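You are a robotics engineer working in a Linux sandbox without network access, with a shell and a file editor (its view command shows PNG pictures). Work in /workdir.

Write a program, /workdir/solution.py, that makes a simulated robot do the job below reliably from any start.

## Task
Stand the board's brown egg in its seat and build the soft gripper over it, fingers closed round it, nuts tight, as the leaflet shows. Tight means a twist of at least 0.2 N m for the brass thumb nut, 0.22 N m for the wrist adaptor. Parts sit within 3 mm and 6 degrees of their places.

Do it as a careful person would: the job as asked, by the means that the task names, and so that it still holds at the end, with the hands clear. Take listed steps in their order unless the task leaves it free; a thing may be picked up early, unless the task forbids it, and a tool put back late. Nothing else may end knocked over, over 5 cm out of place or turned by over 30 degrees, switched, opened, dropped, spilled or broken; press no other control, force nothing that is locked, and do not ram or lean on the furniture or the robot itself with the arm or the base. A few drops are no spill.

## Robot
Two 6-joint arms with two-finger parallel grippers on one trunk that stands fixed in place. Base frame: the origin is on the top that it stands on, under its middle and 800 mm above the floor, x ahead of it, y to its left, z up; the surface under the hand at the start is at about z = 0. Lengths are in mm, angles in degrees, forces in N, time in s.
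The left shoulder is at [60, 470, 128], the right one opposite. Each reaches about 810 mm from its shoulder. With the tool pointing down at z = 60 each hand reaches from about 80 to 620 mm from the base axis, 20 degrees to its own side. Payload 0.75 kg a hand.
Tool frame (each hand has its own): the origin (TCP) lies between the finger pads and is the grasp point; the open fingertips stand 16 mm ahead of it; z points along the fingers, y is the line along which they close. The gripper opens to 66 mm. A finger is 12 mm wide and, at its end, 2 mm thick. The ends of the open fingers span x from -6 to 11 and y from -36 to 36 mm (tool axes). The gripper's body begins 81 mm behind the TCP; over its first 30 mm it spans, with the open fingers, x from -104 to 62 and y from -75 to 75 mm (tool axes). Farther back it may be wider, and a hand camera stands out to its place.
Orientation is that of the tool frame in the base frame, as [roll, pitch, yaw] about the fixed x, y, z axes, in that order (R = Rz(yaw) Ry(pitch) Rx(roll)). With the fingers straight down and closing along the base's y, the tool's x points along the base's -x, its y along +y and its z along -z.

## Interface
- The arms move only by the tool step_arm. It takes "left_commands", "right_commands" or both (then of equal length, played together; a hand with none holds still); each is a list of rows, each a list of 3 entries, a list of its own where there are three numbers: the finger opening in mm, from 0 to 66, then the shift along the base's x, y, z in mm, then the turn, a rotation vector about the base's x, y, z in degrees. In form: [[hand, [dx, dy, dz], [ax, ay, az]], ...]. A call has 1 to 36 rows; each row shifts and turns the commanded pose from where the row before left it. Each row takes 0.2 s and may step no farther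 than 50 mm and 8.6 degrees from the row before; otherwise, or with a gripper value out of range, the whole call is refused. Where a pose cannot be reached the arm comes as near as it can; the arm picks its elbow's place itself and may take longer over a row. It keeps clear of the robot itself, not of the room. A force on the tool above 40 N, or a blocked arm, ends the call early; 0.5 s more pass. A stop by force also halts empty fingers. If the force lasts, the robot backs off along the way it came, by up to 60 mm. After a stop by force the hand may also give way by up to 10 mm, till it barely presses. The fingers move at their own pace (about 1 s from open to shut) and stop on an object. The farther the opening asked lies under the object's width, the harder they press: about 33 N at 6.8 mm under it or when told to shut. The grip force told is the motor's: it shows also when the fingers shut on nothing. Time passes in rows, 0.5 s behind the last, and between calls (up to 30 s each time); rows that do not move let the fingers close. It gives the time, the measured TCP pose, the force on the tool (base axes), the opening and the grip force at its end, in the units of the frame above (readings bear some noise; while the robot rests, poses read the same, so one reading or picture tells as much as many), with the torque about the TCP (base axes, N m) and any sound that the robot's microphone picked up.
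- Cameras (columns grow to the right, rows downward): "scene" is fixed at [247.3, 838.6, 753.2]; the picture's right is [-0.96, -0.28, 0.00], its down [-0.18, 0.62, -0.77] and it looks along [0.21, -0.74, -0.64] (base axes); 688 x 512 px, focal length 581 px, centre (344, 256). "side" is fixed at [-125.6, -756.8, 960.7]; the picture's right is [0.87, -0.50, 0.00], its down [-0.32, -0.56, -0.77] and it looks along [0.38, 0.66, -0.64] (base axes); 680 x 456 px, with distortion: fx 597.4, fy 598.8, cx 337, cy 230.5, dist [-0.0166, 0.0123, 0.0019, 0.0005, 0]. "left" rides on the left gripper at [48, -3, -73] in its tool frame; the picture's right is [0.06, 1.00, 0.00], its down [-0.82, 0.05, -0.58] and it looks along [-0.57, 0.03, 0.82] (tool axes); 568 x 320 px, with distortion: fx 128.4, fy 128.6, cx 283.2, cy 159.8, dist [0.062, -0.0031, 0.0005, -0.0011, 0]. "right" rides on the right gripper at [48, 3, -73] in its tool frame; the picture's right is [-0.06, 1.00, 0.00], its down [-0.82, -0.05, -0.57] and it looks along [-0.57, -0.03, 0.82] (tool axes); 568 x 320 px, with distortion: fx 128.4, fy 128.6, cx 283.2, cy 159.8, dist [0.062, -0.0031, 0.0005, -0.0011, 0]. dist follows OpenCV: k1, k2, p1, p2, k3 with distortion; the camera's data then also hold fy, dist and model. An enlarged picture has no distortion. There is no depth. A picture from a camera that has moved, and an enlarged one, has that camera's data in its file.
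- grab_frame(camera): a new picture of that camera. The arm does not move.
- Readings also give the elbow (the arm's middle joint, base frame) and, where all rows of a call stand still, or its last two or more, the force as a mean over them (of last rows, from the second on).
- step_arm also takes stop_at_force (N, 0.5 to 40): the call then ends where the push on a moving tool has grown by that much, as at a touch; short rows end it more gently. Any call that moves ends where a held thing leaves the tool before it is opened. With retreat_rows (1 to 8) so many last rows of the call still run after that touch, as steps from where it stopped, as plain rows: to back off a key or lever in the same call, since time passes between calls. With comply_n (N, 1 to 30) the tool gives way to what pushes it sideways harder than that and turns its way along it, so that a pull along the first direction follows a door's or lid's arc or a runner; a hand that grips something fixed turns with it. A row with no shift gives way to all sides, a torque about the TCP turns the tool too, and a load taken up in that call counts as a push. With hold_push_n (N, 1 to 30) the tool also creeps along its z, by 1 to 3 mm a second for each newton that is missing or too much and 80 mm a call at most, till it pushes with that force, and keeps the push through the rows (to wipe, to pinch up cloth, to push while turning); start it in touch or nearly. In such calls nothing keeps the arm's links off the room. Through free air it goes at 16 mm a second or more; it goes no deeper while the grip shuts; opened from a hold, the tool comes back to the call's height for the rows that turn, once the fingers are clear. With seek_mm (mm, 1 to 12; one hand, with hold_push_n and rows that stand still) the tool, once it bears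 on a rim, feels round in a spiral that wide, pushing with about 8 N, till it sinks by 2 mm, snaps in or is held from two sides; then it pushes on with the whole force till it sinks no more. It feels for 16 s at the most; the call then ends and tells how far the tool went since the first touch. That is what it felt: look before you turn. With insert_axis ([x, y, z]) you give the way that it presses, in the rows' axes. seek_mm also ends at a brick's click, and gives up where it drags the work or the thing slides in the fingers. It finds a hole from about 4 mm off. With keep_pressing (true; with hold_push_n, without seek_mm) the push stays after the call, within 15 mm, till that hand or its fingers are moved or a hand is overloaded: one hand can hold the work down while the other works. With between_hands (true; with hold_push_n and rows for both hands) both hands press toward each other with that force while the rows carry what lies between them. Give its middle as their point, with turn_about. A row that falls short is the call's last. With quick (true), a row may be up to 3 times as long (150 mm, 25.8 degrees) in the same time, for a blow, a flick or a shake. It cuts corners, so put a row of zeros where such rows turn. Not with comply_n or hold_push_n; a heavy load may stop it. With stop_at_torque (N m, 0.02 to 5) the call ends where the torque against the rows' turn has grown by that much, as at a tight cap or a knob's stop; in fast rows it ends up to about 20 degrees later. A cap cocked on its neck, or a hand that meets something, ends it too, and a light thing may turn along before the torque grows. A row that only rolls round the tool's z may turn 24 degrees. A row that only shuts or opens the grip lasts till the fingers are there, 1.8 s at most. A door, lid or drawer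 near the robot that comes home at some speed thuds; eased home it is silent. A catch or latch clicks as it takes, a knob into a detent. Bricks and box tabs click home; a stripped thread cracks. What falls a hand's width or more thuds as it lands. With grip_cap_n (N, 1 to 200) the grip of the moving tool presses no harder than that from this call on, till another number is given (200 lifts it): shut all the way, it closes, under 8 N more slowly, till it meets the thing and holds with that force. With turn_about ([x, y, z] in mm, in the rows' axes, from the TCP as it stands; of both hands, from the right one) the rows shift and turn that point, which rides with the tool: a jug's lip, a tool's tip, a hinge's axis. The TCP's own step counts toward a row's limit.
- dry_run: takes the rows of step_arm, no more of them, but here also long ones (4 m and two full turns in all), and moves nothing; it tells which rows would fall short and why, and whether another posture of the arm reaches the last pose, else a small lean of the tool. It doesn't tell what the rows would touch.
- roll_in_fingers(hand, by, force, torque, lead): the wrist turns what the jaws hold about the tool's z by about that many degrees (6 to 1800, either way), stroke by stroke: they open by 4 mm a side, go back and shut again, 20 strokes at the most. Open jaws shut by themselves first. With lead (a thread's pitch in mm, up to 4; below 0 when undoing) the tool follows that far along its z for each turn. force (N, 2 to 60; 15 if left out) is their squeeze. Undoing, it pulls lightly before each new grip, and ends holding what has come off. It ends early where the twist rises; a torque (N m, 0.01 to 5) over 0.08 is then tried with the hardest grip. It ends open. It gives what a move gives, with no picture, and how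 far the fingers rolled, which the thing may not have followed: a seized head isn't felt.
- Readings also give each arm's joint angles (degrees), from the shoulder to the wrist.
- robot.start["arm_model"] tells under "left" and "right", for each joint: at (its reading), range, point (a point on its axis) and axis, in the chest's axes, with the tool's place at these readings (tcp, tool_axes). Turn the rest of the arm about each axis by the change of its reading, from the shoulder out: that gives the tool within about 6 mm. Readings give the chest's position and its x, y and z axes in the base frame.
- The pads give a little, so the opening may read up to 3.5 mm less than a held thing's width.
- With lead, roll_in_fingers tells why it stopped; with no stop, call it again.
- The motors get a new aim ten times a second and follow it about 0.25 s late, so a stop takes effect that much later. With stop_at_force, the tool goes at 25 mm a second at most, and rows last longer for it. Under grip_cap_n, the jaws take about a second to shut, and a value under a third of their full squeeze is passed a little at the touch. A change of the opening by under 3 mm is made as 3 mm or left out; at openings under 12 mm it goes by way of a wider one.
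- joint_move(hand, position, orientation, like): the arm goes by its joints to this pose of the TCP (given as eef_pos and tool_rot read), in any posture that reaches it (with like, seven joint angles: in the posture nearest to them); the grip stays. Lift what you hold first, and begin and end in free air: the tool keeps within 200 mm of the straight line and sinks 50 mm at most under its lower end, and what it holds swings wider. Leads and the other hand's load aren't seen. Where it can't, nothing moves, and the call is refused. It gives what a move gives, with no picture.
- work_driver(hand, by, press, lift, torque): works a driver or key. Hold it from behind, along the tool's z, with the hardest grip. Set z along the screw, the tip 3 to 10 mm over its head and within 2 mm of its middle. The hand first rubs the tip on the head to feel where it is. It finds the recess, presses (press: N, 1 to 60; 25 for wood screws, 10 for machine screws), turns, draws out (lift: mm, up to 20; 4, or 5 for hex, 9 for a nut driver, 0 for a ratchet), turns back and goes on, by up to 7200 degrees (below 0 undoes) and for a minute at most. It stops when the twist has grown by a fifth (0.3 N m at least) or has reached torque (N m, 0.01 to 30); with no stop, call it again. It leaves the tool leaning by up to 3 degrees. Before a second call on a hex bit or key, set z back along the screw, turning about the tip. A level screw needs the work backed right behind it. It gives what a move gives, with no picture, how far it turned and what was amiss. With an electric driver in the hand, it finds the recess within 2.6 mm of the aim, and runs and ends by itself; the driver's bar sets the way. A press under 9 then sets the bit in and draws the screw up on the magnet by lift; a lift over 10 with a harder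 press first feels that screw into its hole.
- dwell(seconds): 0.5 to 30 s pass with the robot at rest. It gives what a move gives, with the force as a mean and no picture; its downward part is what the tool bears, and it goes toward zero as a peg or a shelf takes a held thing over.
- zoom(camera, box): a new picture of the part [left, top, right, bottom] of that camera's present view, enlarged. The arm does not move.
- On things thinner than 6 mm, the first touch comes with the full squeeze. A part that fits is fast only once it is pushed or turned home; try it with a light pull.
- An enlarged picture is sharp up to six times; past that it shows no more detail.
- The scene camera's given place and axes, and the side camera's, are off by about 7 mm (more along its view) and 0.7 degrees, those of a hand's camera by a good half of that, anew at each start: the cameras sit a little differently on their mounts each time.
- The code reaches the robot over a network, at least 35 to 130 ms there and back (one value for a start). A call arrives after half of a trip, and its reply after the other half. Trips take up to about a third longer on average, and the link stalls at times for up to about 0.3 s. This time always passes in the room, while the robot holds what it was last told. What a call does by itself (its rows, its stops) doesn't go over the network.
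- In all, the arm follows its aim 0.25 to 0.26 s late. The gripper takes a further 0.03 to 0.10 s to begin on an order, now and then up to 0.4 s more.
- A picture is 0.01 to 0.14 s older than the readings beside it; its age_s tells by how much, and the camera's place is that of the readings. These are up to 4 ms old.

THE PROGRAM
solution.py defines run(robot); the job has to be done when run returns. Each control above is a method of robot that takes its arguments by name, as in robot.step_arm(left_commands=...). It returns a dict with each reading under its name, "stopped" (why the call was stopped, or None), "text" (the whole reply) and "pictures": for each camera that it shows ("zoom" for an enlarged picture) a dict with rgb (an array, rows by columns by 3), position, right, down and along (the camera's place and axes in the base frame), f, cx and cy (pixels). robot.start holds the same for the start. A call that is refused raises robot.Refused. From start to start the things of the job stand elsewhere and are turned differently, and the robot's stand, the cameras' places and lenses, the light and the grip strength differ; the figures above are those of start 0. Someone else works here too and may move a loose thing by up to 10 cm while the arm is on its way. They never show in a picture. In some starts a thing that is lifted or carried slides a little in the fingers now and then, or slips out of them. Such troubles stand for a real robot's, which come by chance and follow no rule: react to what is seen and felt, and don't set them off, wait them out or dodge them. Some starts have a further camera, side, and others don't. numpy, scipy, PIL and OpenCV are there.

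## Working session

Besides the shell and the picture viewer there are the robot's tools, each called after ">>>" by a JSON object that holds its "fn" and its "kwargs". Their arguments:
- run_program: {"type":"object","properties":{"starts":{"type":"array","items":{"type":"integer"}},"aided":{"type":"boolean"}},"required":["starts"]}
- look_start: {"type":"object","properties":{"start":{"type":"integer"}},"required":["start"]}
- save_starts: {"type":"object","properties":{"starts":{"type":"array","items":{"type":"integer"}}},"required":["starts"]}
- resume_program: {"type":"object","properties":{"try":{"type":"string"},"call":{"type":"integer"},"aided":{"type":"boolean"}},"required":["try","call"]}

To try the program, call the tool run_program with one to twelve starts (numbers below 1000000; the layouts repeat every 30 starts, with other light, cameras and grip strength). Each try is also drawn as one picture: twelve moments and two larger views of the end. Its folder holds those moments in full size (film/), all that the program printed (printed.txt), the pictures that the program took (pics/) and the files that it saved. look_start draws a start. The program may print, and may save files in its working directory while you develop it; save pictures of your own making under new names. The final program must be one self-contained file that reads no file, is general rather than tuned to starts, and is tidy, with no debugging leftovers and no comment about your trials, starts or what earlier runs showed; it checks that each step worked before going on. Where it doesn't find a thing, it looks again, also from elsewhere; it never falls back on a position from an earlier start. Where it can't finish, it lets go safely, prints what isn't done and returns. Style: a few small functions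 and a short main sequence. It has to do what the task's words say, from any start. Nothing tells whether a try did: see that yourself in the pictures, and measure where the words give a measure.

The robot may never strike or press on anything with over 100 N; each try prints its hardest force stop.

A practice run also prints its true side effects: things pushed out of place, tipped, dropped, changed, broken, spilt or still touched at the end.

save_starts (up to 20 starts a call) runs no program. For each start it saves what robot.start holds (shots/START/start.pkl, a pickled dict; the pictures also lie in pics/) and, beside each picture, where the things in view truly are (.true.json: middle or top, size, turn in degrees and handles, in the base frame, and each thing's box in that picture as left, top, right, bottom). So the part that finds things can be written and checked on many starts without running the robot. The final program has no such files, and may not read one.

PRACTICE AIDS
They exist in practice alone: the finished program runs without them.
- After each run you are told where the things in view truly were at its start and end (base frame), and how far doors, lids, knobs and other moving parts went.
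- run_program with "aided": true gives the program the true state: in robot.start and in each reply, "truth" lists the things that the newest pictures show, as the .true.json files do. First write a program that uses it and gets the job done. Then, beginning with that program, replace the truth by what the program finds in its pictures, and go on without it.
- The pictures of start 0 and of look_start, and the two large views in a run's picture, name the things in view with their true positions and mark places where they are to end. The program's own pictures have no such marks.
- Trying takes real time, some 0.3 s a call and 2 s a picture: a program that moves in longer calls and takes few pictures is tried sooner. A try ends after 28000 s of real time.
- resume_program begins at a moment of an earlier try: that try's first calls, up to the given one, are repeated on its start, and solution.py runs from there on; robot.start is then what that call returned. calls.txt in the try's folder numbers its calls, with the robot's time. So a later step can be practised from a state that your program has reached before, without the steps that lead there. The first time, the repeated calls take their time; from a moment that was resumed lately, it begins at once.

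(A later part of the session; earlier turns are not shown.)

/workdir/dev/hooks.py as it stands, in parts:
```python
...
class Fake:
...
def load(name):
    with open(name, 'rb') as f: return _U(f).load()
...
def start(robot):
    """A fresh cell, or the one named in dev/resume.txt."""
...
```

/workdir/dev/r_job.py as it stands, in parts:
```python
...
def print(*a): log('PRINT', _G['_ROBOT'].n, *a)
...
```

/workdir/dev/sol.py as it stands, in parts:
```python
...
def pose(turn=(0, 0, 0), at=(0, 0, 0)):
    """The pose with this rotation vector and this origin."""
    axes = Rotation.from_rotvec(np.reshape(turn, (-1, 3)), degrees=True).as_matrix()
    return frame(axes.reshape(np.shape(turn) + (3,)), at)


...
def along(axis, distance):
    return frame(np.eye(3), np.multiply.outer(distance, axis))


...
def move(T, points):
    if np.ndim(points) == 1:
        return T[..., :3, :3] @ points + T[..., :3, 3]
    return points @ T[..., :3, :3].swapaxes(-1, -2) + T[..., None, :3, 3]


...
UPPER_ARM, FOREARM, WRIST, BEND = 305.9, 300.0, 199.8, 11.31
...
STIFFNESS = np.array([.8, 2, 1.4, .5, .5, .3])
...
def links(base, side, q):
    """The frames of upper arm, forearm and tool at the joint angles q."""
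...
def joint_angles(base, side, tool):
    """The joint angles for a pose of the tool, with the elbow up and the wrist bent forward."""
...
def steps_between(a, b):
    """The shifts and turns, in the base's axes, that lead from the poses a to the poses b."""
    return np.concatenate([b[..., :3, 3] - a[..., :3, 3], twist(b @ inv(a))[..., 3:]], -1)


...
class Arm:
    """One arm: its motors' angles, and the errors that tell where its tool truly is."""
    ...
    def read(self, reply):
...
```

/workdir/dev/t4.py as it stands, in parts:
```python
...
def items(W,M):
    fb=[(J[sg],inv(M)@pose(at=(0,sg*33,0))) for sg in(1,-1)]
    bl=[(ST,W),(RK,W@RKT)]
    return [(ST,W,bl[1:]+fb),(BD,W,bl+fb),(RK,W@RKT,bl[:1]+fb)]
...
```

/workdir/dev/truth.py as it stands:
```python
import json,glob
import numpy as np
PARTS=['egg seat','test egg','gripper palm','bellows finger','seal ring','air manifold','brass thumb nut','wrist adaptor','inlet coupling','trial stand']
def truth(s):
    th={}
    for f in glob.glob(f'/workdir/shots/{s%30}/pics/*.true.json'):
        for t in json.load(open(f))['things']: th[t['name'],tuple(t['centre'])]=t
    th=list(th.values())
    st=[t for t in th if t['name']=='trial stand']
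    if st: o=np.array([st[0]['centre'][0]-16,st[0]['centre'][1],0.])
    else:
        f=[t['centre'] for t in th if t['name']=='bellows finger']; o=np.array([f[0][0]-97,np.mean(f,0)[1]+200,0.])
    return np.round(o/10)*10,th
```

```bash
cd /workdir; awk '/^FIT ring 1/,/^FIT manifold/' runs/043_start62/log.txt | grep -vE "see .* (board|stand|palm) True|identify" | cut -c1-230 | head -120
```

```text
FIT ring 1
easiest calls 806-806 t 800 cpu 1.9 ring [ -11.4 -134.4    4.7] tilt 178 right theta 170 tilt 12 rest None
   see 812 right ring True score 0.86 seen 124 sur 2 step [ 0.1 -1.1 -0.1 -0.8 -2.5 -0. ] doubt [1.5 1.5 1.5 2.5 2.5 0. ]
confirm ring calls 806-812 t 810 cpu 3.9 [ -12.5 -133.4    5.2] tilt 179
easiest calls 812-812 t 810 cpu 0.8 ring [ -12.5 -133.4    5.2] tilt 179 right theta 170 tilt 11 rest None
   see 814 right stand False score 0.56 seen 84 sur 3 / score 0.57 seen 84 sur 0 step [-0.3 -0.6  0.   0.   0.   0.7] doubt [0.4 0.4 0.4 0.1 0.1 0.1]
   see 815 right ring False score 0.00 seen 149 sur 0 / score 0.01 seen 149 sur 0 step [-0.3  0.5 -0.  -0.3  0.3  0. ] doubt [0.9 0.4 1.2 1.2 1.2 0.1]
pick ring calls 812-815 SETBACK the ring is not where it was
PRINT 815 Once more: the ring is not where it was.
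recover calls 815-819 t 820 cpu 0.4 
easiest calls 819-819 t 820 cpu 1.0 ring [  36.5 -280.6    5.2] tilt 5 right theta 10 tilt 13 rest None
   see 825 right ring True score 0.85 seen 127 sur 1 step [ 0.4  0.5 -0.2  1.7  1.   0. ] doubt [1.6 1.5 1.6 2.5 2.5 0.1]
confirm ring calls 819-825 t 828 cpu 2.3 [  36.2 -279.9    6.4] tilt 1
easiest calls 825-825 t 828 cpu 0.3 ring [  36.2 -279.9    6.4] tilt 1 right theta 20 tilt 19 rest None
   see 829 right ring True score 0.87 seen 109 sur 4 step [ 0.5 -1.1  2.2  0.3 -0.1  0. ] doubt [0.5 0.6 1.3 1.2 1.2 0.1]
   see 834 right ring True score 0.83 seen 166 sur 3 step [ 0.6 -0.3  0.2 -0.7 -0.5  0.1] doubt [0.4 0.3 0.7 1.2 1.2 0.1]
pick ring calls 825-840 t 852 cpu 0.7 back 50 width 12.8 off [-0.6  0.2  0.   0.7 -0.2 -0.6]
   see 844 right ring True score 0.82 seen 178 sur 1 step [ 0.3 -0.4 -0.5 -1.1  0.2 -0. ] doubt [1.1 0.7 1.2 2.7 3.6 0. ]
draw_out calls 840-844 t 854 cpu 0.3 
   see 848 right ring True score 0.82 seen 118 sur 0 step [-0.1  0.1 -0.3  0.6  0.4 -0. ] doubt [0.2 0.2 1.1 1.2 1.2 0. ]
   see 848 right finger True score 0.82 seen 52 sur 4 step [ 0.1  0.3  0.3 -0.1 -0.   0.1] doubt [0.1 0.2 0.4 0.3 0.2 0.2]
   see 851 right ring True score 0.82 seen 126 sur 0 step [-0.1  0.  -0.2  0.1  0.4 -0. ] doubt [0.1 0.1 1.  0.9 1.  0. ]
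   see 851 right finger True score 0.79 seen 46 sur 1 step [ 0.1  0.1  0.2 -0.   0.   0. ] doubt [0.1 0.1 0.3 0.2 0.2 0.2]
bring calls 844-853 t 867 cpu 0.9 
    holds 853 False short 22.3 misfit 22.4 mm 0.7 deg
   see 854 right ring True score 0.81 seen 145 sur 0 step [ 0.   0.1 -0.2  0.  -0.1 -0. ] doubt [0.1 0.1 1.  0.8 0.9 0. ]
   see 854 right finger True score 0.78 seen 60 sur 1 step [ 0.1 -0.1 -0.1 -0.1  0.   0.1] doubt [0.1 0.2 0.4 0.2 0.2 0.2]
   see 865 right ring True score 0.82 seen 142 sur 0 step [-0.   0.  -0.2  0.   0.2 -0. ] doubt [0.1 0.1 1.  0.8 0.9 0. ]
   see 865 right finger True score 0.77 seen 64 sur 1 step [ 0.1  0.   0.  -0.1  0.   0.1] doubt [0.1 0.1 0.4 0.2 0.2 0.2]
   see 870 right ring True score 0.83 seen 141 sur 0 step [-0.   0.1 -0.2  0.4  0.  -0. ] doubt [0.1 0.1 0.9 0.8 0.9 0. ]
   see 870 right finger True score 0.78 seen 63 sur 1 step [ 0.1 -0.1  0.  -0.1  0.   0. ] doubt [0.1 0.1 0.3 0.2 0.2 0.1]
    align 853-880 [ 0.1 -0.1 -0.1 -1.  -0.6 -1.2] doubt [0.2 0.2 1.  0.8 0.9 0.1]
    enter False 0.0,-0.1,0.0|-2  0.1,-0.7,-2.3|2  -0.2,1.7,-3.0|-3  -0.2,1.4,-2.9|-2  0.2,-0.7,-3.0|1  0.5,-1.2,-3.6|2  1.0,-0.2,-4.0|0  1.1,-0.1,-4.0|0  0.6,0.4,-4.4|-1  -0.3,1.0,-4.2|-3  0.1,0.0,-4.7|5  0.2,0.1,-5.1|3
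    press 893 3 {'seek_mm': 3} went [  0.3  -0.4 -17.4] err [-0.1 -0.2 -0.5 -2.1 -0.7 -0.9] F [-0.5 -1.3  0.1] mean [2.07, 3.28, 5.64] w 14.5 t 5.5 (right hand): it sank and bears again, or is held from two sides; the commanded po
    press 894 9 {} went [ 0.7  1.4 -1.4] err [ 0.6 -2.2 -1.7 -3.5 -1.3 -1.2] F [3.6 2.4 9.6] mean [2.33, 2.55, 8.36] w 14.5 t 1.8 
    press 895 9 {} went [-0.2  0.1 -1.3] err [ 0.8 -2.2 -3.  -3.7 -1.4 -1.2] F [ 0.7  1.1 12.2] mean [2.36, 1.89, 10.78] w 14.5 t 1.8 
    press 896 9 {} went [ 0.1  0.1 -0.2] err [ 0.9 -2.4 -3.1 -3.9 -1.5 -1.2] F [ 0.8  0.  11.3] mean [1.69, 1.11, 11.33] w 14.5 t 1.8 
    press 897 17 {} went [-0.1 -0.1 -2.3] err [ 1.  -2.7 -5.3 -5.1 -1.8 -1.3] F [ 1.9 -0.7 19.4] mean [0.91, -0.14, 15.86] w 14.5 t 1.8 
    press 898 17 {} went [ 0.2  0.3 -0.1] err [ 1.1 -3.2 -5.3 -5.5 -2.  -1.5] F [ 2.  -1.  21.7] mean [0.58, -1.0, 19.79] w 14.5 t 1.8 
   see 900 right ring True score 0.68 seen 148 sur 4 step [-0.5  0.2  0.3  0.3  1.3  0. ] doubt [0.1 0.1 0.9 0.8 0.8 0. ]
   see 900 right palm None score 0.47 seen 113 sur 47 / score 0.46 seen 118 sur 13 / score 0.49 seen 113 sur 6 step [ 3.4  3.6  6.   0.9 -1.2 -1. ] doubt [0.9 0.9 0.9 0.2 0.2 0.4]
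   see 900 right finger False score 0.31 seen 46 sur 1 / score 0.61 seen 80 sur 22 step [-7.3 -4.7  3.6 -0.1 -0.6 -2.5] doubt [0.3 0.9 0.8 0.3 0.3 0.3]
    holds 900 False short 13.9 misfit 16.7 mm 7.5 deg
    holds 903 False short 23.6 misfit 24.1 mm 0.6 deg
   see 904 right ring True score 0.76 seen 137 sur 1 step [-0.3  0.1 -0.1 -0.1  0.6  0. ] doubt [0.1 0.1 0.9 0.8 0.8 0. ]
   see 904 right finger True score 0.41 seen 55 sur 4 / score 0.80 seen 55 sur 3 step [-1.1 -0.6  0.7 -0.7 -0.6 -1.5] doubt [0.2 0.2 0.5 0.3 0.2 0.2]
   see 915 right ring True score 0.79 seen 141 sur 2 step [-0.3  0.1  0.2  0.5  0.5  0. ] doubt [0.1 0.1 0.9 0.8 0.9 0. ]
   see 915 right finger True score 0.77 seen 62 sur 7 step [-0.8  0.2 -0.3 -0.1 -0.1  0.2] doubt [0.3 0.3 0.6 0.3 0.4 0.3]
   see 922 right ring True score 0.81 seen 143 sur 1 step [-0.1  0.   0.3  0.5  0.2 -0. ] doubt [0.1 0.1 0.9 0.8 0.9 0. ]
   see 922 right finger True score 0.78 seen 64 sur 1 step [-0.1 -0.  -0.1 -0.   0.   0.2] doubt [0.2 0.2 0.5 0.3 0.4 0.2]
    align 903-922 [-0.3  0.2 -0.4  0.1  0.1 -0.4] doubt [0.2 0.2 1.  0.8 0.9 0.2]
    enter True 0.2,-0.2,-0.3|0  0.2,-0.2,-0.7|0  -0.2,0.1,-2.7|-0  -0.1,-0.0,-4.8|0  -0.1,0.1,-4.9|-2  0.0,0.4,-7.7|-0
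    press 929 9 {} went [  0.1  -0.2 -16.7] err [-0.3  0.2 -2.4 -0.3  0.1 -0.4] F [3.8 3.6 8. ] mean [4.01, 4.85, 4.58] w 14.5 t 1.8 
    press 930 9 {} went [-0.3  0.  -2.3] err [ 0.1  0.2 -4.5 -1.  -0.2 -0.3] F [3.8 2.6 9.7] mean [3.96, 3.97, 9.3] w 14.5 t 1.8 
    press 931 9 {} went [-0.1  0.1 -0.4] err [ 0.3 -0.  -4.8 -1.5 -0.4 -0.5] F [ 2.4  3.2 11.2] mean [2.96, 3.02, 11.1] w 14.5 t 1.8 
    press 932 17 {} went [-0.2  0.3 -0.2] err [ 0.8 -0.5 -4.9 -2.8 -0.7 -0.6] F [ 0.8 -0.7 17.6] mean [1.91, 0.78, 16.19] w 14.5 t 1.8 
   see 934 right ring True score 0.74 seen 143 sur 3 step [-0.1 -0.1  0.1  0.1 -0.1  0. ] doubt [0.1 0.1 0.8 0.8 0.9 0. ]
   see 934 right finger True score 0.42 seen 78 sur 3 / score 0.69 seen 78 sur 1 step [-1.3 -1.2 -0.1 -0.2 -0.4 -0.8] doubt [0.2 0.2 0.6 0.4 0.4 0.2]
    holds 934 True short 1.9 misfit 2.2 mm 3.4 deg
insert calls 853-934 t 944 cpu 4.3 
release finger calls 934-940 t 951 cpu 0.0 
   see 942 right finger True score 0.80 seen 113 sur 7 step [0.1 0.1 0.2 0.1 0.5 0.9] doubt [0.5 0.5 0.6 0.3 0.4 0.4]
   see 942 right ring True score 0.87 seen 110 sur 1 step [-0.3 -0.1 -0.9  0.7  1.6 -0. ] doubt [1.5 1.5 1.6 2.5 2.5 0.2]
    misfit 1.1 mm 1.4 deg [-0.3 -0.1  1.1  0.6  1.2  0. ] doubt [0.2 0.2 1.4 1.2 1.2 0. ] stand [-4.4  3.4  2. ] board [360.4 -53.1  -0.3]
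inspect ring calls 940-942 t 951 cpu 0.7 
CHECKPOINT 942 t 951 wall 2425 cpu 209 {'step_arm': [636, 1325, 936], 'grab_frame': [81, 74, 0], 'zoom': [225, 328, 0]}
FIT ring 2
easiest calls 942-942 t 951 cpu 0.6 ring [ -12.3 -134.     5.1] tilt 179 right theta 160 tilt 21 rest None
confirm ring calls 942-948 SETBACK the ring is not where it was seen
PRINT 948 Once more: the ring is not where it was seen.
recover calls 948-952 t 960 cpu 0.4 
   see 958 right ring True score 0.86 seen 93 sur 0 step [-0.4 -0.1  0.4  0.2  1.1  0. ] doubt [1.5 1.5 1.5 2.5 2.5 0. ]
confirm ring calls 952-958 t 968 cpu 2.1 [ 156.4 -137.3   -2.4] tilt 91
easiest calls 958-958 SETBACK no hand gets at the ring
PRINT 958 Once more: no hand gets at the ring.
recover calls 958-962 t 968 cpu 0.4 
easiest calls 962-962 SETBACK no hand gets at the ring
PRINT 962 Once more: no hand gets at the ring.
recover calls 962-966 t 968 cpu 0.4 
FAILED the ring is not fitted
FIT ring 3
easiest calls 966-966 SETBACK no hand gets at the ring
PRINT 966 Once more: no hand gets at the ring.
recover calls 966-970 t 968 cpu 0.4 
easiest calls 970-970 SETBACK no hand gets at the ring
PRINT 970 Once more: no hand gets at the ring.
recover calls 970-974 t 968 cpu 0.4 
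easiest calls 974-974 SETBACK no hand gets at the ring
PRINT 974 Once more: no hand gets at the ring.
recover calls 974-978 t 968 cpu 0.4 
FAILED the ring is not fitted
FIT manifold 1
```

```bash
cd /workdir; cat dev/t52.py; ls runs/*/rec.pkl runs/*/*.pkl | grep -v -E "ck_|cf_" | head -30; ls dev | head -150 | tr '\n' ' '; cat dev/mock.py
```

```text
from sol import *
exec(open('hooks.py').read())
rec=load('../runs/019_start0/rec.pkl')
st=pickle.load(open('/workdir/shots/0/start.pkl','rb'))
L=Arm(Fake(st),'left')
def sag(q):
    _, fore, tool = links(L.shoulder, L.side, q + .01 * np.eye(7, 6, -1)); h = .05 * fore[..., 2, 3] + .145 * move(tool, -96 * Z)[..., 2]
    return (h[1:] - h[0]) / .01 / STIFFNESS
T=links(L.shoulder,L.side,L.q+sag(L.q))[2]
np.set_printoptions(precision=2)
n=0
for name,q0,l0,steps,q,F,M in rec:
    if name!='left': continue
    splits = 1 + (norm(steps.reshape(-1, 2, 3), axis=2) / (49, 8.5)).max(1).astype(int)
    for s in steps: T[:3,3]+=s[:3]; T[:3,:3]=pose(s[3:])[:3,:3]@T[:3,:3]
    qc=joint_angles(L.shoulder,L.side,T)
    wrists = L.tool(q + .01 * np.eye(7, 6, -1)) @ along(Z, -WRIST)
    J=steps_between(wrists[0], wrists[1:]) / .01
    strain=-(J @ np.r_[np.degrees(F) / 1000, M])/STIFFNESS
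    n+=1
    if n<62: print(n,'%2d'%len(steps),'true',qc-q-sag(q),'est',strain,'F',F)
runs/005_start0/shots.pkl
runs/005_start30/shots.pkl
runs/005_start60/shots.pkl
runs/005_start90/shots.pkl
runs/006_start0/shots.pkl
runs/006_start1/shots.pkl
runs/006_start22/shots.pkl
runs/007_start0/shots.pkl
runs/008_start0/log.pkl
runs/008_start7/log.pkl
runs/009_start0/log.pkl
runs/010_start0/log.pkl
runs/011_start1/survey.pkl
runs/012_start0/survey.pkl
runs/013_start0/rec.pkl
runs/013_start0/rec.pkl
runs/019_start0/rec.pkl
runs/019_start0/rec.pkl
runs/020_start0/rec.pkl
runs/020_start0/rec.pkl
runs/021_start11/survey.pkl
runs/021_start13/close.pkl
runs/021_start13/survey.pkl
runs/021_start29/close.pkl
runs/021_start29/survey.pkl
runs/021_start4/close.pkl
runs/021_start4/survey.pkl
runs/022_start16/cell.pkl
runs/022_start16/survey.pkl
runs/022_start19/survey.pkl
__pycache__ base.py cams006.pkl config.py fit005.pkl hooks.py id17.pkl kin.py mo.py mock.py mont.py o0.txt o1.txt planall.py plot.py r_exp.py r_job.py r_look.py r_noise.py r_sag.py r_survey.py resume.txt sfit.py shapes.py sol.py sum.sh t1.py t10.py t11.py t12.py t13.py t14.py t15.py t16.py t17.py t18.py t19.py t2.py t20.py t21.py t22.py t23.py t24.py t25.py t26.py t27.py t28.py t29.py t3.py t4.py t40.py t41.py t5.py t50.py t51.py t52.py t6.py t7.py t8.py t9.py tints.pkl truth.py v1.py v2.py v3.py v4.py vis.py """python3 mock.py START : runs /workdir/solution.py's logic against a perfect robot, with vision stubbed."""
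import sys, os, pickle, json
st = int(sys.argv[1]); os.makedirs('/tmp/mock%d' % st, exist_ok=True); os.chdir('/tmp/mock%d' % st)
if os.path.exists('log.txt'): os.remove('log.txt')
sys.path.insert(0, '/workdir/dev')
exec(open('/workdir/solution.py').read())
from truth import truth
class Mock:
    class Refused(Exception): pass
    def __init__(s):
        s.start = pickle.load(open('/workdir/shots/%d/start.pkl' % (st % 30), 'rb')); s.r = {k: v for k, v in s.start.items() if k != 'pictures'}; s.turned = 0; s.cmd = {}
    def sag(s, arm, q):
        _, fore, tool = links(arm.shoulder, arm.side, q + .01 * np.eye(7, 6, -1)); h = .05 * fore[..., 2, 3] + .145 * move(tool, -96 * Z)[..., 2]
        return (h[1:] - h[0]) / .01 / STIFFNESS
    def step_arm(s, **k):
        name = 'left' if 'left_commands' in k else 'right'; rows = k[name + '_commands']; arm = [a for a in CELL.arms if a.name == name][0]
        assert 1 <= len(rows) <= 36; json.dumps(k)
        lim = 3 if k.get('quick') else 1
        T = s.cmd.setdefault(name, links(arm.shoulder, arm.side, arm.q + s.sag(arm, arm.q))[2]); r = s.r = dict(s.r, stopped=None, text='')
        for o, d, a in rows:
            assert 0 <= o <= 66 and norm(d) <= 50 * lim and norm(a) <= 8.6 * lim, (o, d, a)
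            T[:3, 3] += d; T[:3, :3] = pose(a)[:3, :3] @ T[:3, :3]
            if 'stop_at_torque' in k: s.turned += norm(a)
        r['time'] += .2 * len(rows) + .6; r[name + '_wrist_torque'] = [0, 0, .4 * (s.turned > 2200)]; r[name + '_wrist_force'] = [0, 0, 0]
        if 'stop_at_torque' in k and s.turned > 2200: r['stopped'] = 'torque'
        if 'hold_push_n' in k and arm.load is not None:
            ax = np.array(k['insert_axis']); T[:3, 3] += ax * ((GOAL - arm.load.world())[:3, 3] @ ax - 6 * (arm.load.kind.name in ('nut', 'adaptor'))); s.turned = 0
        q = joint_angles(arm.shoulder, arm.side, T); P = links(arm.shoulder, arm.side, q - s.sag(arm, q))[2]
        if o < 1:
            near = arm.load or min(CELL.parts, key=lambda p: norm(p.centre() - move(arm.world(), PINCH))); o = near.kind.girth(inv(near.world()) @ arm.world()) - 1
        r[name + '_grip_width'] = o; r[name + '_eef_pos'] = P[:3, 3]; r[name + '_tool_rot'] = Rotation.from_matrix(P[:3, :3]).as_euler('xyz', degrees=True)
        return r
    def zoom(s, **k): s.r = dict(s.r, time=s.r['time'] + .3); return s.r
def snap(s, camera, centre=None, radius=None):
    if centre is not None: camera.box(centre, radius)
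    s.robot.zoom(); import copy
    return s.stamp(copy.copy(camera.first), camera)
Cell.snap = snap; Cell.observe = lambda *a, **k: True; endwise = lambda *a: 99; Cell.sample_board = lambda *a: None
FRICTION = FRICTION * 1e-3
NAMES = {'egg seat': 'seat', 'test egg': 'egg', 'gripper palm': 'palm', 'seal ring': 'ring', 'air manifold': 'manifold', 'brass thumb nut': 'nut', 'wrist adaptor': 'adaptor', 'inlet coupling': 'coupling'}
o, things = truth(st)
def find_station(s):
    s.board.local = pose(at=o + 23 * Z)
    for t in (s.board, s.stand, s.station): s.belief.reset(t, spread(1, 1, 1, .1, .1, .1))
Cell.find_station = find_station
def true_pose(kind, t):
    return about(Z, t['yaw'])[:3, :3], t
def true_pose(kind, t):
    tilt = t.get('tilt', 0)
    R = about(Z, t['yaw']) @ about(Y, tilt)
    pts = kind.shape.points
    return pose(at=np.array(t['centre'], float)) @ R @ pose(at=-(pts.min(0) + pts.max(0)) / 2)
def search(cell, views, spots):
    if len(cell.parts) > 3: return
    for t in things:
        if t['name'] in NAMES:
            kind = KINDS[NAMES[t['name']]]; Part(cell, kind, true_pose(kind, t))
def confirm(cell, part):
    views = []
    for _ in range(2): views.append(cell.examine(part.centre(), part.kind.shape.radius + 18, views, [part]))
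    part.sure = True
SKIP = sys.argv[2].split(',') if len(sys.argv) > 2 else (); LIMIT = 9999; TRIES = 2
def save(*a): pass
run(Mock())
```

```bash
cd /workdir/dev; export OMP_NUM_THREADS=1; python3 t52.py | head -62; cat t50.py | head -60; cat planall.py
```

```text
1  7 true [-0.28 -0.05  0.55 -0.16 -0.4  -0.45] est [ 0.    0.41 -0.34  0.01 -0.28 -0.11] F [-6.8  5.8 -6.8]
2  2 true [ 0.38 -0.78  0.72 -0.18 -0.25 -0.28] est [ 0.24 -0.96  0.2  -0.05 -0.13 -0.22] F [ 8.9 -7.   6.8]
3  1 true [ 0.35  0.24  0.51  0.26 -0.09 -0.  ] est [0.06 0.24 0.34 0.1  0.13 0.06] F [ 0.8 -0.6  2. ]
4  1 true [ 0.34 -1.07  1.1  -0.12 -0.57 -0.28] est [-0.06 -0.67  0.07 -0.14  0.03 -0.31] F [ 5.1 -4.7  3.6]
5  1 true [ 0.32 -0.44  0.93 -0.24 -0.37  0.13] est [ 0.13 -0.09  0.51 -0.05 -0.13  0.32] F [ 4.8 -3.4  5.4]
6  1 true [ 0.31 -0.4   0.83 -0.24 -0.31  0.15] est [-0.09 -0.38  0.45 -0.03 -0.07  0.14] F [ 6.  -5.2  6. ]
7  1 true [ 0.14 -0.42 -0.15 -0.07  0.29  0.09] est [ 0.3  -0.78  0.18 -0.11 -0.14  0.19] F [ 7.4 -5.3  5.2]
8  1 true [-0.3  -0.37  0.04  0.05  0.54 -0.12] est [ 0.41 -0.72  0.27  0.11  0.18 -0.21] F [ 7.2 -5.4  5.1]
9  1 true [ 0.16  0.06 -0.76 -0.19  0.26  0.36] est [-0.    0.07 -0.59 -0.13 -0.02  0.25] F [-4.7  4.3 -6. ]
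10  1 true [ 0.21 -0.45  0.17 -0.13  0.15  0.09] est [-0.08 -0.61  0.5  -0.07 -0.2   0.11] F [ 8.1 -6.9  7.7]
11  1 true [ 0.32 -0.44 -0.12 -0.11  0.54  0.34] est [ 0.31 -0.98  0.27 -0.14 -0.07  0.13] F [ 9.3 -6.9  6.7]
12  1 true [ 0.35  0.75  0.   -0.13  0.25 -0.15] est [ 0.26  0.65  0.72  0.11 -0.21 -0.19] F [ 1.1 -0.4  4.6]
13  1 true [ 0.19  0.69  0.05 -0.04  0.16 -0.23] est [-0.16  0.64  0.62  0.05 -0.19 -0.18] F [ 0.  -0.5  3.7]
14  1 true [ 0.16 -1.23  1.08  0.02 -0.4  -0.39] est [ 0.54 -0.6   0.5   0.1  -0.2  -0.26] F [ 8.5 -6.1  7.4]
15  1 true [ 0.07 -0.68 -0.58 -0.13  0.57  0.01] est [ 0.43 -0.72 -0.21  0.12  0.16 -0.14] F [ 3.8 -2.4  0.6]
16  6 true [ 0.25 -1.07  0.53 -0.24 -0.39  0.51] est [ 0.31 -0.48 -0.67 -0.13  0.14  0.21] F [-0.4  2.2 -5.8]
17  5 true [-0.52 -0.43  0.1   0.41  0.22  0.09] est [-0.12 -0.61  0.49 -0.05 -0.11  0.12] F [ 4.9 -7.   7.8]
18  1 true [-0.49 -0.25  0.24  0.32  0.14  0.19] est [-0.2  -0.27  0.52  0.13 -0.18  0.1 ] F [ 3.2 -5.2  6.7]
19  1 true [-0.3   0.46  0.29  0.01  0.14 -0.28] est [-0.06  0.15  0.09  0.17  0.04 -0.32] F [-0.7  0.2  0. ]
20  1 true [ 0.24 -0.    0.98 -0.09 -0.18  0.36] est [ 0.26  0.11  0.47 -0.01 -0.2   0.22] F [ 2.2 -1.7  4.5]
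21  1 true [ 0.35  0.15  0.62 -0.17 -0.08  0.31] est [ 0.14 -0.01  0.45 -0.15 -0.13  0.34] F [ 2.6 -2.4  4.7]
22  1 true [ 0.46  0.17  0.38 -0.22  0.17  0.33] est [ 0.66 -0.02  0.43 -0.13 -0.24  0.21] F [ 3.4 -1.7  4.7]
23  1 true [ 0.37  0.11  0.41 -0.19  0.17  0.23] est [-0.17  0.11  0.61 -0.07  0.05  0.13] F [ 1.9 -2.9  5.1]
24  1 true [ 0.37  0.11  0.28 -0.21  0.18  0.3 ] est [ 0.4  -0.01  0.59 -0.08 -0.2   0.18] F [ 3.5 -2.9  6. ]
25  1 true [ 0.32 -0.44 -0.59 -0.1   0.01  0.2 ] est [ 0.15 -0.44 -0.72 -0.17 -0.22  0.14] F [-0.6  1.5 -4.3]
26  1 true [ 0.25 -0.38 -0.19 -0.03 -0.08  0.27] est [-0.09 -0.48 -0.81 -0.09 -0.21  0.11] F [-1.3  1.4 -5. ]
27  1 true [ 0.3  -0.59  0.63 -0.06  0.03  0.23] est [ 0.26 -0.55  0.48 -0.18 -0.13  0.4 ] F [ 5.5 -5.7  7.2]
28  1 true [ 0.14 -0.41  0.18 -0.02  0.11  0.02] est [ 0.06 -0.49 -0.23  0.07  0.11 -0.29] F [ 1.2 -1.7 -0.4]
29  1 true [ 0.12 -0.01  0.01  0.01 -0.13  0.08] est [ 0.51  0.12 -0.26 -0.08 -0.07  0.08] F [-0.7  3.  -2.8]
30  1 true [ 0.14 -0.42  0.67 -0.   -0.22  0.17] est [ 0.03 -0.28  0.46 -0.08 -0.22  0.08] F [ 3.5 -4.5  6. ]
31  5 true [-0.32  0.07  0.39 -0.02 -0.49 -0.14] est [-0.68  0.41 -0.32  0.02 -0.21  0.06] F [-7.1  3.  -6. ]
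32  2 true [ 0.24 -1.01  1.06 -0.15 -0.61  0.23] est [-0.23 -0.67  0.46 -0.01 -0.06  0.25] F [ 8.5 -5.9  7.7]
33  1 true [ 0.5  -0.76  1.01 -0.22 -0.58  0.31] est [ 0.28 -0.37  0.39 -0.07 -0.25  0.18] F [ 6.4 -3.3  6.1]
34  1 true [ 0.52 -0.96  0.91 -0.21 -0.4   0.39] est [ 0.31 -0.83  0.34 -0.04 -0.22  0.24] F [ 9.4 -5.2  7.4]
35  1 true [ 0.4  -0.81  0.29 -0.15 -0.25  0.24] est [ 0.08 -0.81 -0.5  -0.06  0.22  0.01] F [ 2.2 -1.2 -1.8]
36  1 true [ 0.31 -0.73  0.64 -0.11 -0.69  0.18] est [ 0.03 -0.28 -0.4  -0.07 -0.12  0.13] F [-0.7  0.7 -2.3]
37  1 true [ 0.31 -0.7   0.65 -0.15 -0.5   0.2 ] est [ 0.45 -0.43 -0.09 -0.01 -0.21  0.  ] F [ 3.2 -1.   1.5]
38  1 true [ 0.3  -0.72  0.7  -0.14 -0.53  0.19] est [ 0.32 -0.47 -0.12 -0.02 -0.2   0.14] F [ 3.2 -1.2  1.4]
39  1 true [ 0.31 -0.72  0.69 -0.14 -0.53  0.2 ] est [ 0.28 -0.41 -0.11  0.03 -0.24  0.22] F [ 2.8 -1.   1.3]
40  1 true [ 0.3  -0.7   0.68 -0.14 -0.54  0.19] est [ 0.36 -0.44 -0.14 -0.01 -0.13  0.08] F [ 2.8 -0.9  0.9]
41  1 true [ 0.31 -0.73  0.3  -0.19 -0.    0.16] est [ 0.47 -0.75  0.43 -0.05 -0.24  0.23] F [ 9.2 -4.7  7.2]
42  1 true [ 0.34  0.17 -0.51 -0.28 -0.    0.12] est [ 0.34  0.22 -0.63 -0.14  0.15  0.21] F [-5.7  4.9 -6.9]
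43  1 true [-0.11  0.16  0.05 -0.05 -0.16 -0.21] est [-0.17  0.4   0.16  0.14 -0.13 -0.17] F [-1.9  0.6  0.2]
44  1 true [-0.3  -0.22  0.37  0.02 -0.22 -0.3 ] est [-0.58  0.16 -0.33  0.11  0.25 -0.22] F [-4.5  1.3 -4.2]
45  1 true [-0.43 -0.28  0.6   0.04 -0.17 -0.38] est [ 0.36 -0.3   0.44  0.09 -0.19 -0.21] F [ 5.7 -3.1  5.5]
46 14 true [-0.28 -0.25 -0.66  0.12  0.59  0.15] est [ 0.1  -0.77 -0.12 -0.07 -0.2   0.22] F [ 5.4 -2.5  4.2]
47  4 true [-0.43 -0.45  0.33  0.32  0.13 -0.04] est [-0.67 -0.52  0.54  0.14 -0.06  0.26] F [ 6.1 -5.   7.6]
48  1 true [-0.26 -0.14 -0.18  0.18  0.34 -0.28] est [-0.39 -0.08  0.01  0.02  0.14 -0.25] F [ 0.  -1.3  0.1]
49  1 true [ 0.34 -0.16  0.01 -0.11  0.27  0.19] est [-0.18 -0.45  0.22 -0.18 -0.18  0.26] F [ 4.4 -2.5  4.5]
50  1 true [ 0.26 -0.22  0.16 -0.07  0.27  0.13] est [ 0.11 -0.69  0.31 -0.13 -0.13  0.25] F [ 6.8 -3.1  6.2]
51  1 true [-0.35 -0.16 -0.71  0.16  0.7  -0.38] est [-0.43 -0.48 -0.52  0.08  0.17 -0.18] F [-0.5 -1.1 -3.1]
52  1 true [-0.24  0.01 -0.74  0.14  0.48 -0.24] est [ 0.01 -0.23 -0.6   0.11  0.03 -0.2 ] F [-2.1  0.9 -4.6]
53  1 true [ 0.33 -0.02 -0.52 -0.13  0.48  0.25] est [ 0.26 -0.06 -0.36 -0.03  0.15 -0.06] F [-1.5  1.5 -3.4]
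54  1 true [ 0.36  0.15 -0.24 -0.02 -0.04  0.27] est [ 0.25  0.05 -0.84 -0.02  0.15  0.26] F [-5.   3.6 -8.3]
55  1 true [ 0.31 -0.32  0.76  0.17 -0.21  0.24] est [ 0.38 -0.23  0.46 -0.06 -0.17  0.27] F [ 4.9 -1.3  5.6]
56  1 true [ 0.39 -0.23 -0.32  0.07  0.39  0.16] est [ 0.28 -0.3  -0.24 -0.03  0.14  0.06] F [ 0.9  0.4 -1.2]
57  1 true [ 0.28 -0.1  -0.61  0.08  0.32  0.04] est [ 0.09  0.1  -0.44 -0.13  0.21  0.13] F [-3.2  2.2 -4.9]
58  1 true [ 0.15 -0.04 -0.48  0.14  0.22 -0.05] est [ 0.29 -0.3  -0.31 -0.01 -0.19 -0.03] F [ 0.6  0.4 -1.1]
59  1 true [ 0.15 -0.53  0.31  0.22  0.04  0.13] est [-0.19 -0.7   0.34 -0.   -0.1   0.21] F [ 6.5 -3.8  6. ]
60  1 true [ 0.22 -0.08 -0.6   0.16  0.3   0.12] est [ 0.46 -0.35 -0.38 -0.17  0.11  0.24] F [ 0.8  1.2 -2.1]
61  8 true [-0.19 -0.77  1.61  0.3  -0.93 -0.43] est [ 0.19  0.42 -0.56 -0.13  0.15 -0.22] F [-5.   9.  -9.2]
from planall import *
import sol
cases=[(0,'ring',(158,-256)),(1,'ring',(142,-144)),(3,'ring',(111,-77)),(4,'ring',(154,-86)),(6,'ring',(142,-213)),(6,'ring',(159,-22)),(7,'ring',(132,-104)),(8,'ring',(154,-188)),(12,'ring',(135,-94)),(14,'ring',(127,-64)),(15,'nut',(155,-74)),(15,'ring',(154,-129)),(16,'ring',(153,-145)),(17,'adaptor',(141,-48)),(21,'ring',(124,-50)),(22,'ring',(138,-216)),(24,'ring',(136,-241))]
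sol.LOW[2]=25
D=directions(700); D=D[D[:,2]<-.05]
R=combine(swing(Z,D),about(Z,np.arange(0,360,10)))
for st,name,xy in cases:
    c=setup(st); p=min([p for p in c.parts if p.kind.name==name],key=lambda p:norm(p.local[:2,3]-xy))
    out=[]
    for built in (0,1):
        if built:
            for f in c.parts[:3]: f.local=about(Z,[180,60,-60][c.parts.index(f)])@pose(at=(40,0,160))
            [q for q in c.parts if q.kind.name=='palm'][0].local=along(Z,152)
        tools=pose(at=p.centre()+1*Z)@R@pose(at=2*Z-PINCH); tilt=np.degrees(np.arcsin(abs(tools[:,2,1])))
        for arm in c.arms:
            q=arm.joints(tools); ok=leeway(q)>0
            if not ok.any(): continue
            room=np.full(len(q),-99.); room[ok]=c.clearance(arm,p.kind.ajar,[p])(q[ok])
            # clearance from tall things only
            hi=np.full(len(q),-99.)
            cen,rad=arm.spheres(q[ok],p.kind.ajar); keep=np.r_[hand_spheres(round(p.kind.ajar))[:,2]<-20,[True]*6]
            hi[ok]=Obstacles([(t.shape,t.world()) for t in c.things() if t is not p]).clearance(cen[:,keep],rad[keep])
            s=[]
            for lim in (4,15,30,90):
                v=np.where((tilt<lim)&((room>.3)|(lim==90)),hi,-99); k=v.argmax()
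                s.append('%3.0f'%v[k] + ('(l%2.0f q3 %2.0f)'%(angle(tools[k,:3,2],-Z),q[k,2]) if v[k]>0 and lim<16 else ''))
            if hi.max()>0: out.append('%s%d '%(arm.name[0],built)+' '.join(s))
    print(st,name,xy,twist(c.board.local)[:2],' | '.join(out),flush=True)
"""python3 planall.py starts : planning only, with true places."""
import sys, pickle, time
from sol import *
from truth import truth
np.set_printoptions(suppress=True, linewidth=190, precision=0)
class Fake:
    def __init__(s, start): s.start = start
NAMES = {'egg seat': 'seat', 'test egg': 'egg', 'gripper palm': 'palm', 'seal ring': 'ring', 'air manifold': 'manifold', 'brass thumb nut': 'nut', 'wrist adaptor': 'adaptor', 'inlet coupling': 'coupling'}
def true_pose(kind, t):
    pts = kind.shape.points
    return pose(at=np.array(t['centre'], float)) @ about(Z, t['yaw']) @ about(Y, t.get('tilt', 0)) @ pose(at=-(pts.min(0) + pts.max(0)) / 2)
def setup(st):
    o, things = truth(st)
    c = Cell(Fake(pickle.load(open('/workdir/shots/%d/start.pkl' % st, 'rb'))))
    c.board.local = pose(at=o + 23 * Z)
    for t in (c.board, c.stand, c.station): c.belief.reset(t, spread(1, 1, 1, .1, .1, .1))
    for slot in RACK_SLOTS: Part(c, KINDS['finger'], c.board.world() @ pose(at=(*slot, 122)))
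    for t in things:
        if t['name'] in NAMES: kind = KINDS[NAMES[t['name']]]; Part(c, kind, true_pose(kind, t))
    return c
def where(c, p): return '%s tilt %.0f' % (move(inv(c.board.world()), p.centre()), angle(p.world()[:3, 2], Z))
if __name__ == '__main__':
  import sol
  for st in map(int, sys.argv[1:]):
    c = setup(st); out = []
    def fit(cell, name, base, way, *a, **k):
        site = Site(base, way); parts = [p for p in c.parts if p.kind.name == name and not p.placed]
        if not parts: out.append('no ' + name); return base
        best = min([(plan(c, p, site, False)[0], p) for p in parts], key=lambda o: o[0])
        if best[0] >= 16:
            best = min([(plan(c, p, site, True)[0], p) for p in parts], key=lambda o: o[0]); out.append('%s %.0f%s' % (name, best[0], where(c, best[1]) if best[0] > 30 else ''))
        p = best[1]; p.parent, p.local, p.placed = base, way[-1], True
        return p
    sol.fit = fit; sol.build(c)
    print(st, '; '.join(out), flush=True)
```

```bash
cd /workdir/dev; export OMP_NUM_THREADS=1; cat > t53.py <<'E'
from sol import *
exec(open('hooks.py').read())
from scipy.optimize import minimize
st=pickle.load(open('/workdir/shots/0/start.pkl','rb'))
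A={n:Arm(Fake(st),n) for n in ('left','right')}
def sag(L,q):
    _, fore, tool = links(L.shoulder, L.side, q + .01 * np.eye(7, 6, -1)); h = .05 * fore[..., 2, 3] + .145 * move(tool, -96 * Z)[..., 2]
    return (h[1:] - h[0]) / .01 / STIFFNESS
seqs=[]
for f in ('013','019','020'):
    rec=load('../runs/%s_start0/rec.pkl'%f); print(f,len(rec),len(rec[0]))
    if len(rec[0])!=7: continue
    for nm,L in A.items():
        T=links(L.shoulder,L.side,L.q+sag(L,L.q))[2]; S=[]
        for name,q0,l0,steps,q,F,M in rec:
            if name!=nm: continue
            for s in steps: T[:3,3]+=s[:3]; T[:3,:3]=pose(s[3:])[:3,:3]@T[:3,:3]
            qc=joint_angles(L.shoulder,L.side,T)
            wrists = L.tool(q + .01 * np.eye(7, 6, -1)) @ along(Z, -WRIST)
            J=steps_between(wrists[0], wrists[1:]) / .01
            est=-(J @ np.r_[np.degrees(F) / 1000, M])/STIFFNESS
            tools=L.tool(q + .01 * np.eye(7, 6, -1)); Jt=steps_between(tools[0],tools[1:])/.01
            S.append(dict(n=len(steps),q0=q0,q=q,true=qc-q-sag(L,q),est=est,J=Jt,step=steps.sum(0),steps=steps))
        if S: seqs.append(S)
pickle.dump(seqs,open('seqs.pkl','wb'))
np.set_printoptions(precision=2)
for S in seqs:
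    t=np.array([s['true'] for s in S]); e=np.array([s['est'] for s in S]); dq=np.array([s['q']-s['q0'] for s in S])
    print(len(S),'true mean',t.mean(0),'sd',t.std(0),'est sd',e.std(0),'corr',np.array([np.corrcoef(t[:,j],e[:,j])[0,1] for j in range(6)]))
    one=np.array([s['n']==1 for s in S])
    for j in range(6):
        up,dn=one&(dq[:,j]>.25),one&(dq[:,j]<-.25)
        print('  j',j+1,'moved up %d true %.2f±%.2f est %.2f±%.2f'%(up.sum(),t[up,j].mean(),t[up,j].std(),e[up,j].mean(),e[up,j].std()),' down %d true %.2f±%.2f est %.2f±%.2f'%(dn.sum(),t[dn,j].mean(),t[dn,j].std(),e[dn,j].mean(),e[dn,j].std()))
E
python3 t53.py 2>&1 | grep -v Warn
```

```text
  c = cov(x, y, rowvar, dtype=dtype)
  c *= np.true_divide(1, fact)
  c *= np.true_divide(1, fact)
  print('  j',j+1,'moved up %d true %.2f±%.2f est %.2f±%.2f'%(up.sum(),t[up,j].mean(),t[up,j].std(),e[up,j].mean(),e[up,j].std()),' down %d true %.2f±%.2f est %.2f±%.2f'%(dn.sum(),t[dn,j].mean(),t[dn,j].std(),e[dn,j].mean(),e[dn,j].std()))
  ret = ret.dtype.type(ret / rcount)
  ret = _var(a, axis=axis, dtype=dtype, out=out, ddof=ddof,
  arrmean = um.true_divide(arrmean, div, out=arrmean,
  ret = ret.dtype.type(ret / rcount)
013 89 3
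019 121 7
020 121 7
120 true mean [ 0.02 -0.32  0.18  0.08  0.06 -0.04] sd [0.28 0.38 0.57 0.19 0.33 0.28] est sd [0.29 0.36 0.4  0.09 0.16 0.19] corr [0.51 0.72 0.53 0.27 0.24 0.81]
  j 1 moved up 4 true 0.31±0.13 est 0.13±0.12  down 3 true -0.27±0.02 est -0.15±0.18
  j 2 moved up 1 true 0.69±0.00 est 0.64±0.00  down 11 true -0.66±0.20 est -0.72±0.14
  j 3 moved up 33 true 0.41±0.40 est 0.38±0.19  down 5 true -0.70±0.38 est -0.68±0.09
  j 4 moved up 4 true -0.05±0.08 est 0.06±0.12  down 4 true 0.02±0.24 est -0.07±0.11
  j 5 moved up 9 true 0.26±0.29 est 0.11±0.13  down 30 true -0.01±0.25 est -0.18±0.05
  j 6 moved up 11 true 0.18±0.12 est 0.27±0.08  down 8 true -0.27±0.09 est -0.24±0.05
1 true mean [ 0.14 -0.53  0.92 -0.37 -0.31  0.27] sd [0. 0. 0. 0. 0. 0.] est sd [0. 0. 0. 0. 0. 0.] corr [nan nan nan nan nan nan]
  j 1 moved up 0 true nan±nan est nan±nan  down 0 true nan±nan est nan±nan
  j 2 moved up 0 true nan±nan est nan±nan  down 0 true nan±nan est nan±nan
  j 3 moved up 0 true nan±nan est nan±nan  down 0 true nan±nan est nan±nan
  j 4 moved up 0 true nan±nan est nan±nan  down 0 true nan±nan est nan±nan
  j 5 moved up 0 true nan±nan est nan±nan  down 0 true nan±nan est nan±nan
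  j 6 moved up 0 true nan±nan est nan±nan  down 0 true nan±nan est nan±nan
120 true mean [-0.13 -0.44  0.38  0.13 -0.16 -0.12] sd [0.28 0.36 0.6  0.26 0.34 0.31] est sd [0.27 0.34 0.42 0.1  0.16 0.2 ] corr [0.46 0.65 0.57 0.32 0.37 0.7 ]
  j 1 moved up 3 true 0.29±0.20 est 0.13±0.17  down 4 true -0.41±0.14 est 0.02±0.25
  j 2 moved up 0 true nan±nan est nan±nan  down 18 true -0.64±0.21 est -0.66±0.11
  j 3 moved up 34 true 0.65±0.42 est 0.42±0.10  down 3 true -0.27±0.24 est -0.63±0.10
  j 4 moved up 5 true 0.11±0.26 est 0.08±0.05  down 3 true 0.11±0.10 est -0.14±0.03
  j 5 moved up 7 true -0.12±0.23 est 0.17±0.02  down 32 true -0.19±0.31 est -0.19±0.04
  j 6 moved up 11 true 0.15±0.19 est 0.23±0.10  down 6 true -0.28±0.18 est -0.25±0.07
1 true mean [-0.02 -0.68  1.12 -0.24 -0.59  0.19] sd [0. 0. 0. 0. 0. 0.] est sd [0. 0. 0. 0. 0. 0.] corr [nan nan nan nan nan nan]
  j 1 moved up 0 true nan±nan est nan±nan  down 0 true nan±nan est nan±nan
  j 2 moved up 0 true nan±nan est nan±nan  down 0 true nan±nan est nan±nan
  j 3 moved up 0 true nan±nan est nan±nan  down 0 true nan±nan est nan±nan
  j 4 moved up 0 true nan±nan est nan±nan  down 0 true nan±nan est nan±nan
  j 5 moved up 0 true nan±nan est nan±nan  down 0 true nan±nan est nan±nan
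  j 6 moved up 0 true nan±nan est nan±nan  down 0 true nan±nan est nan±nan
```

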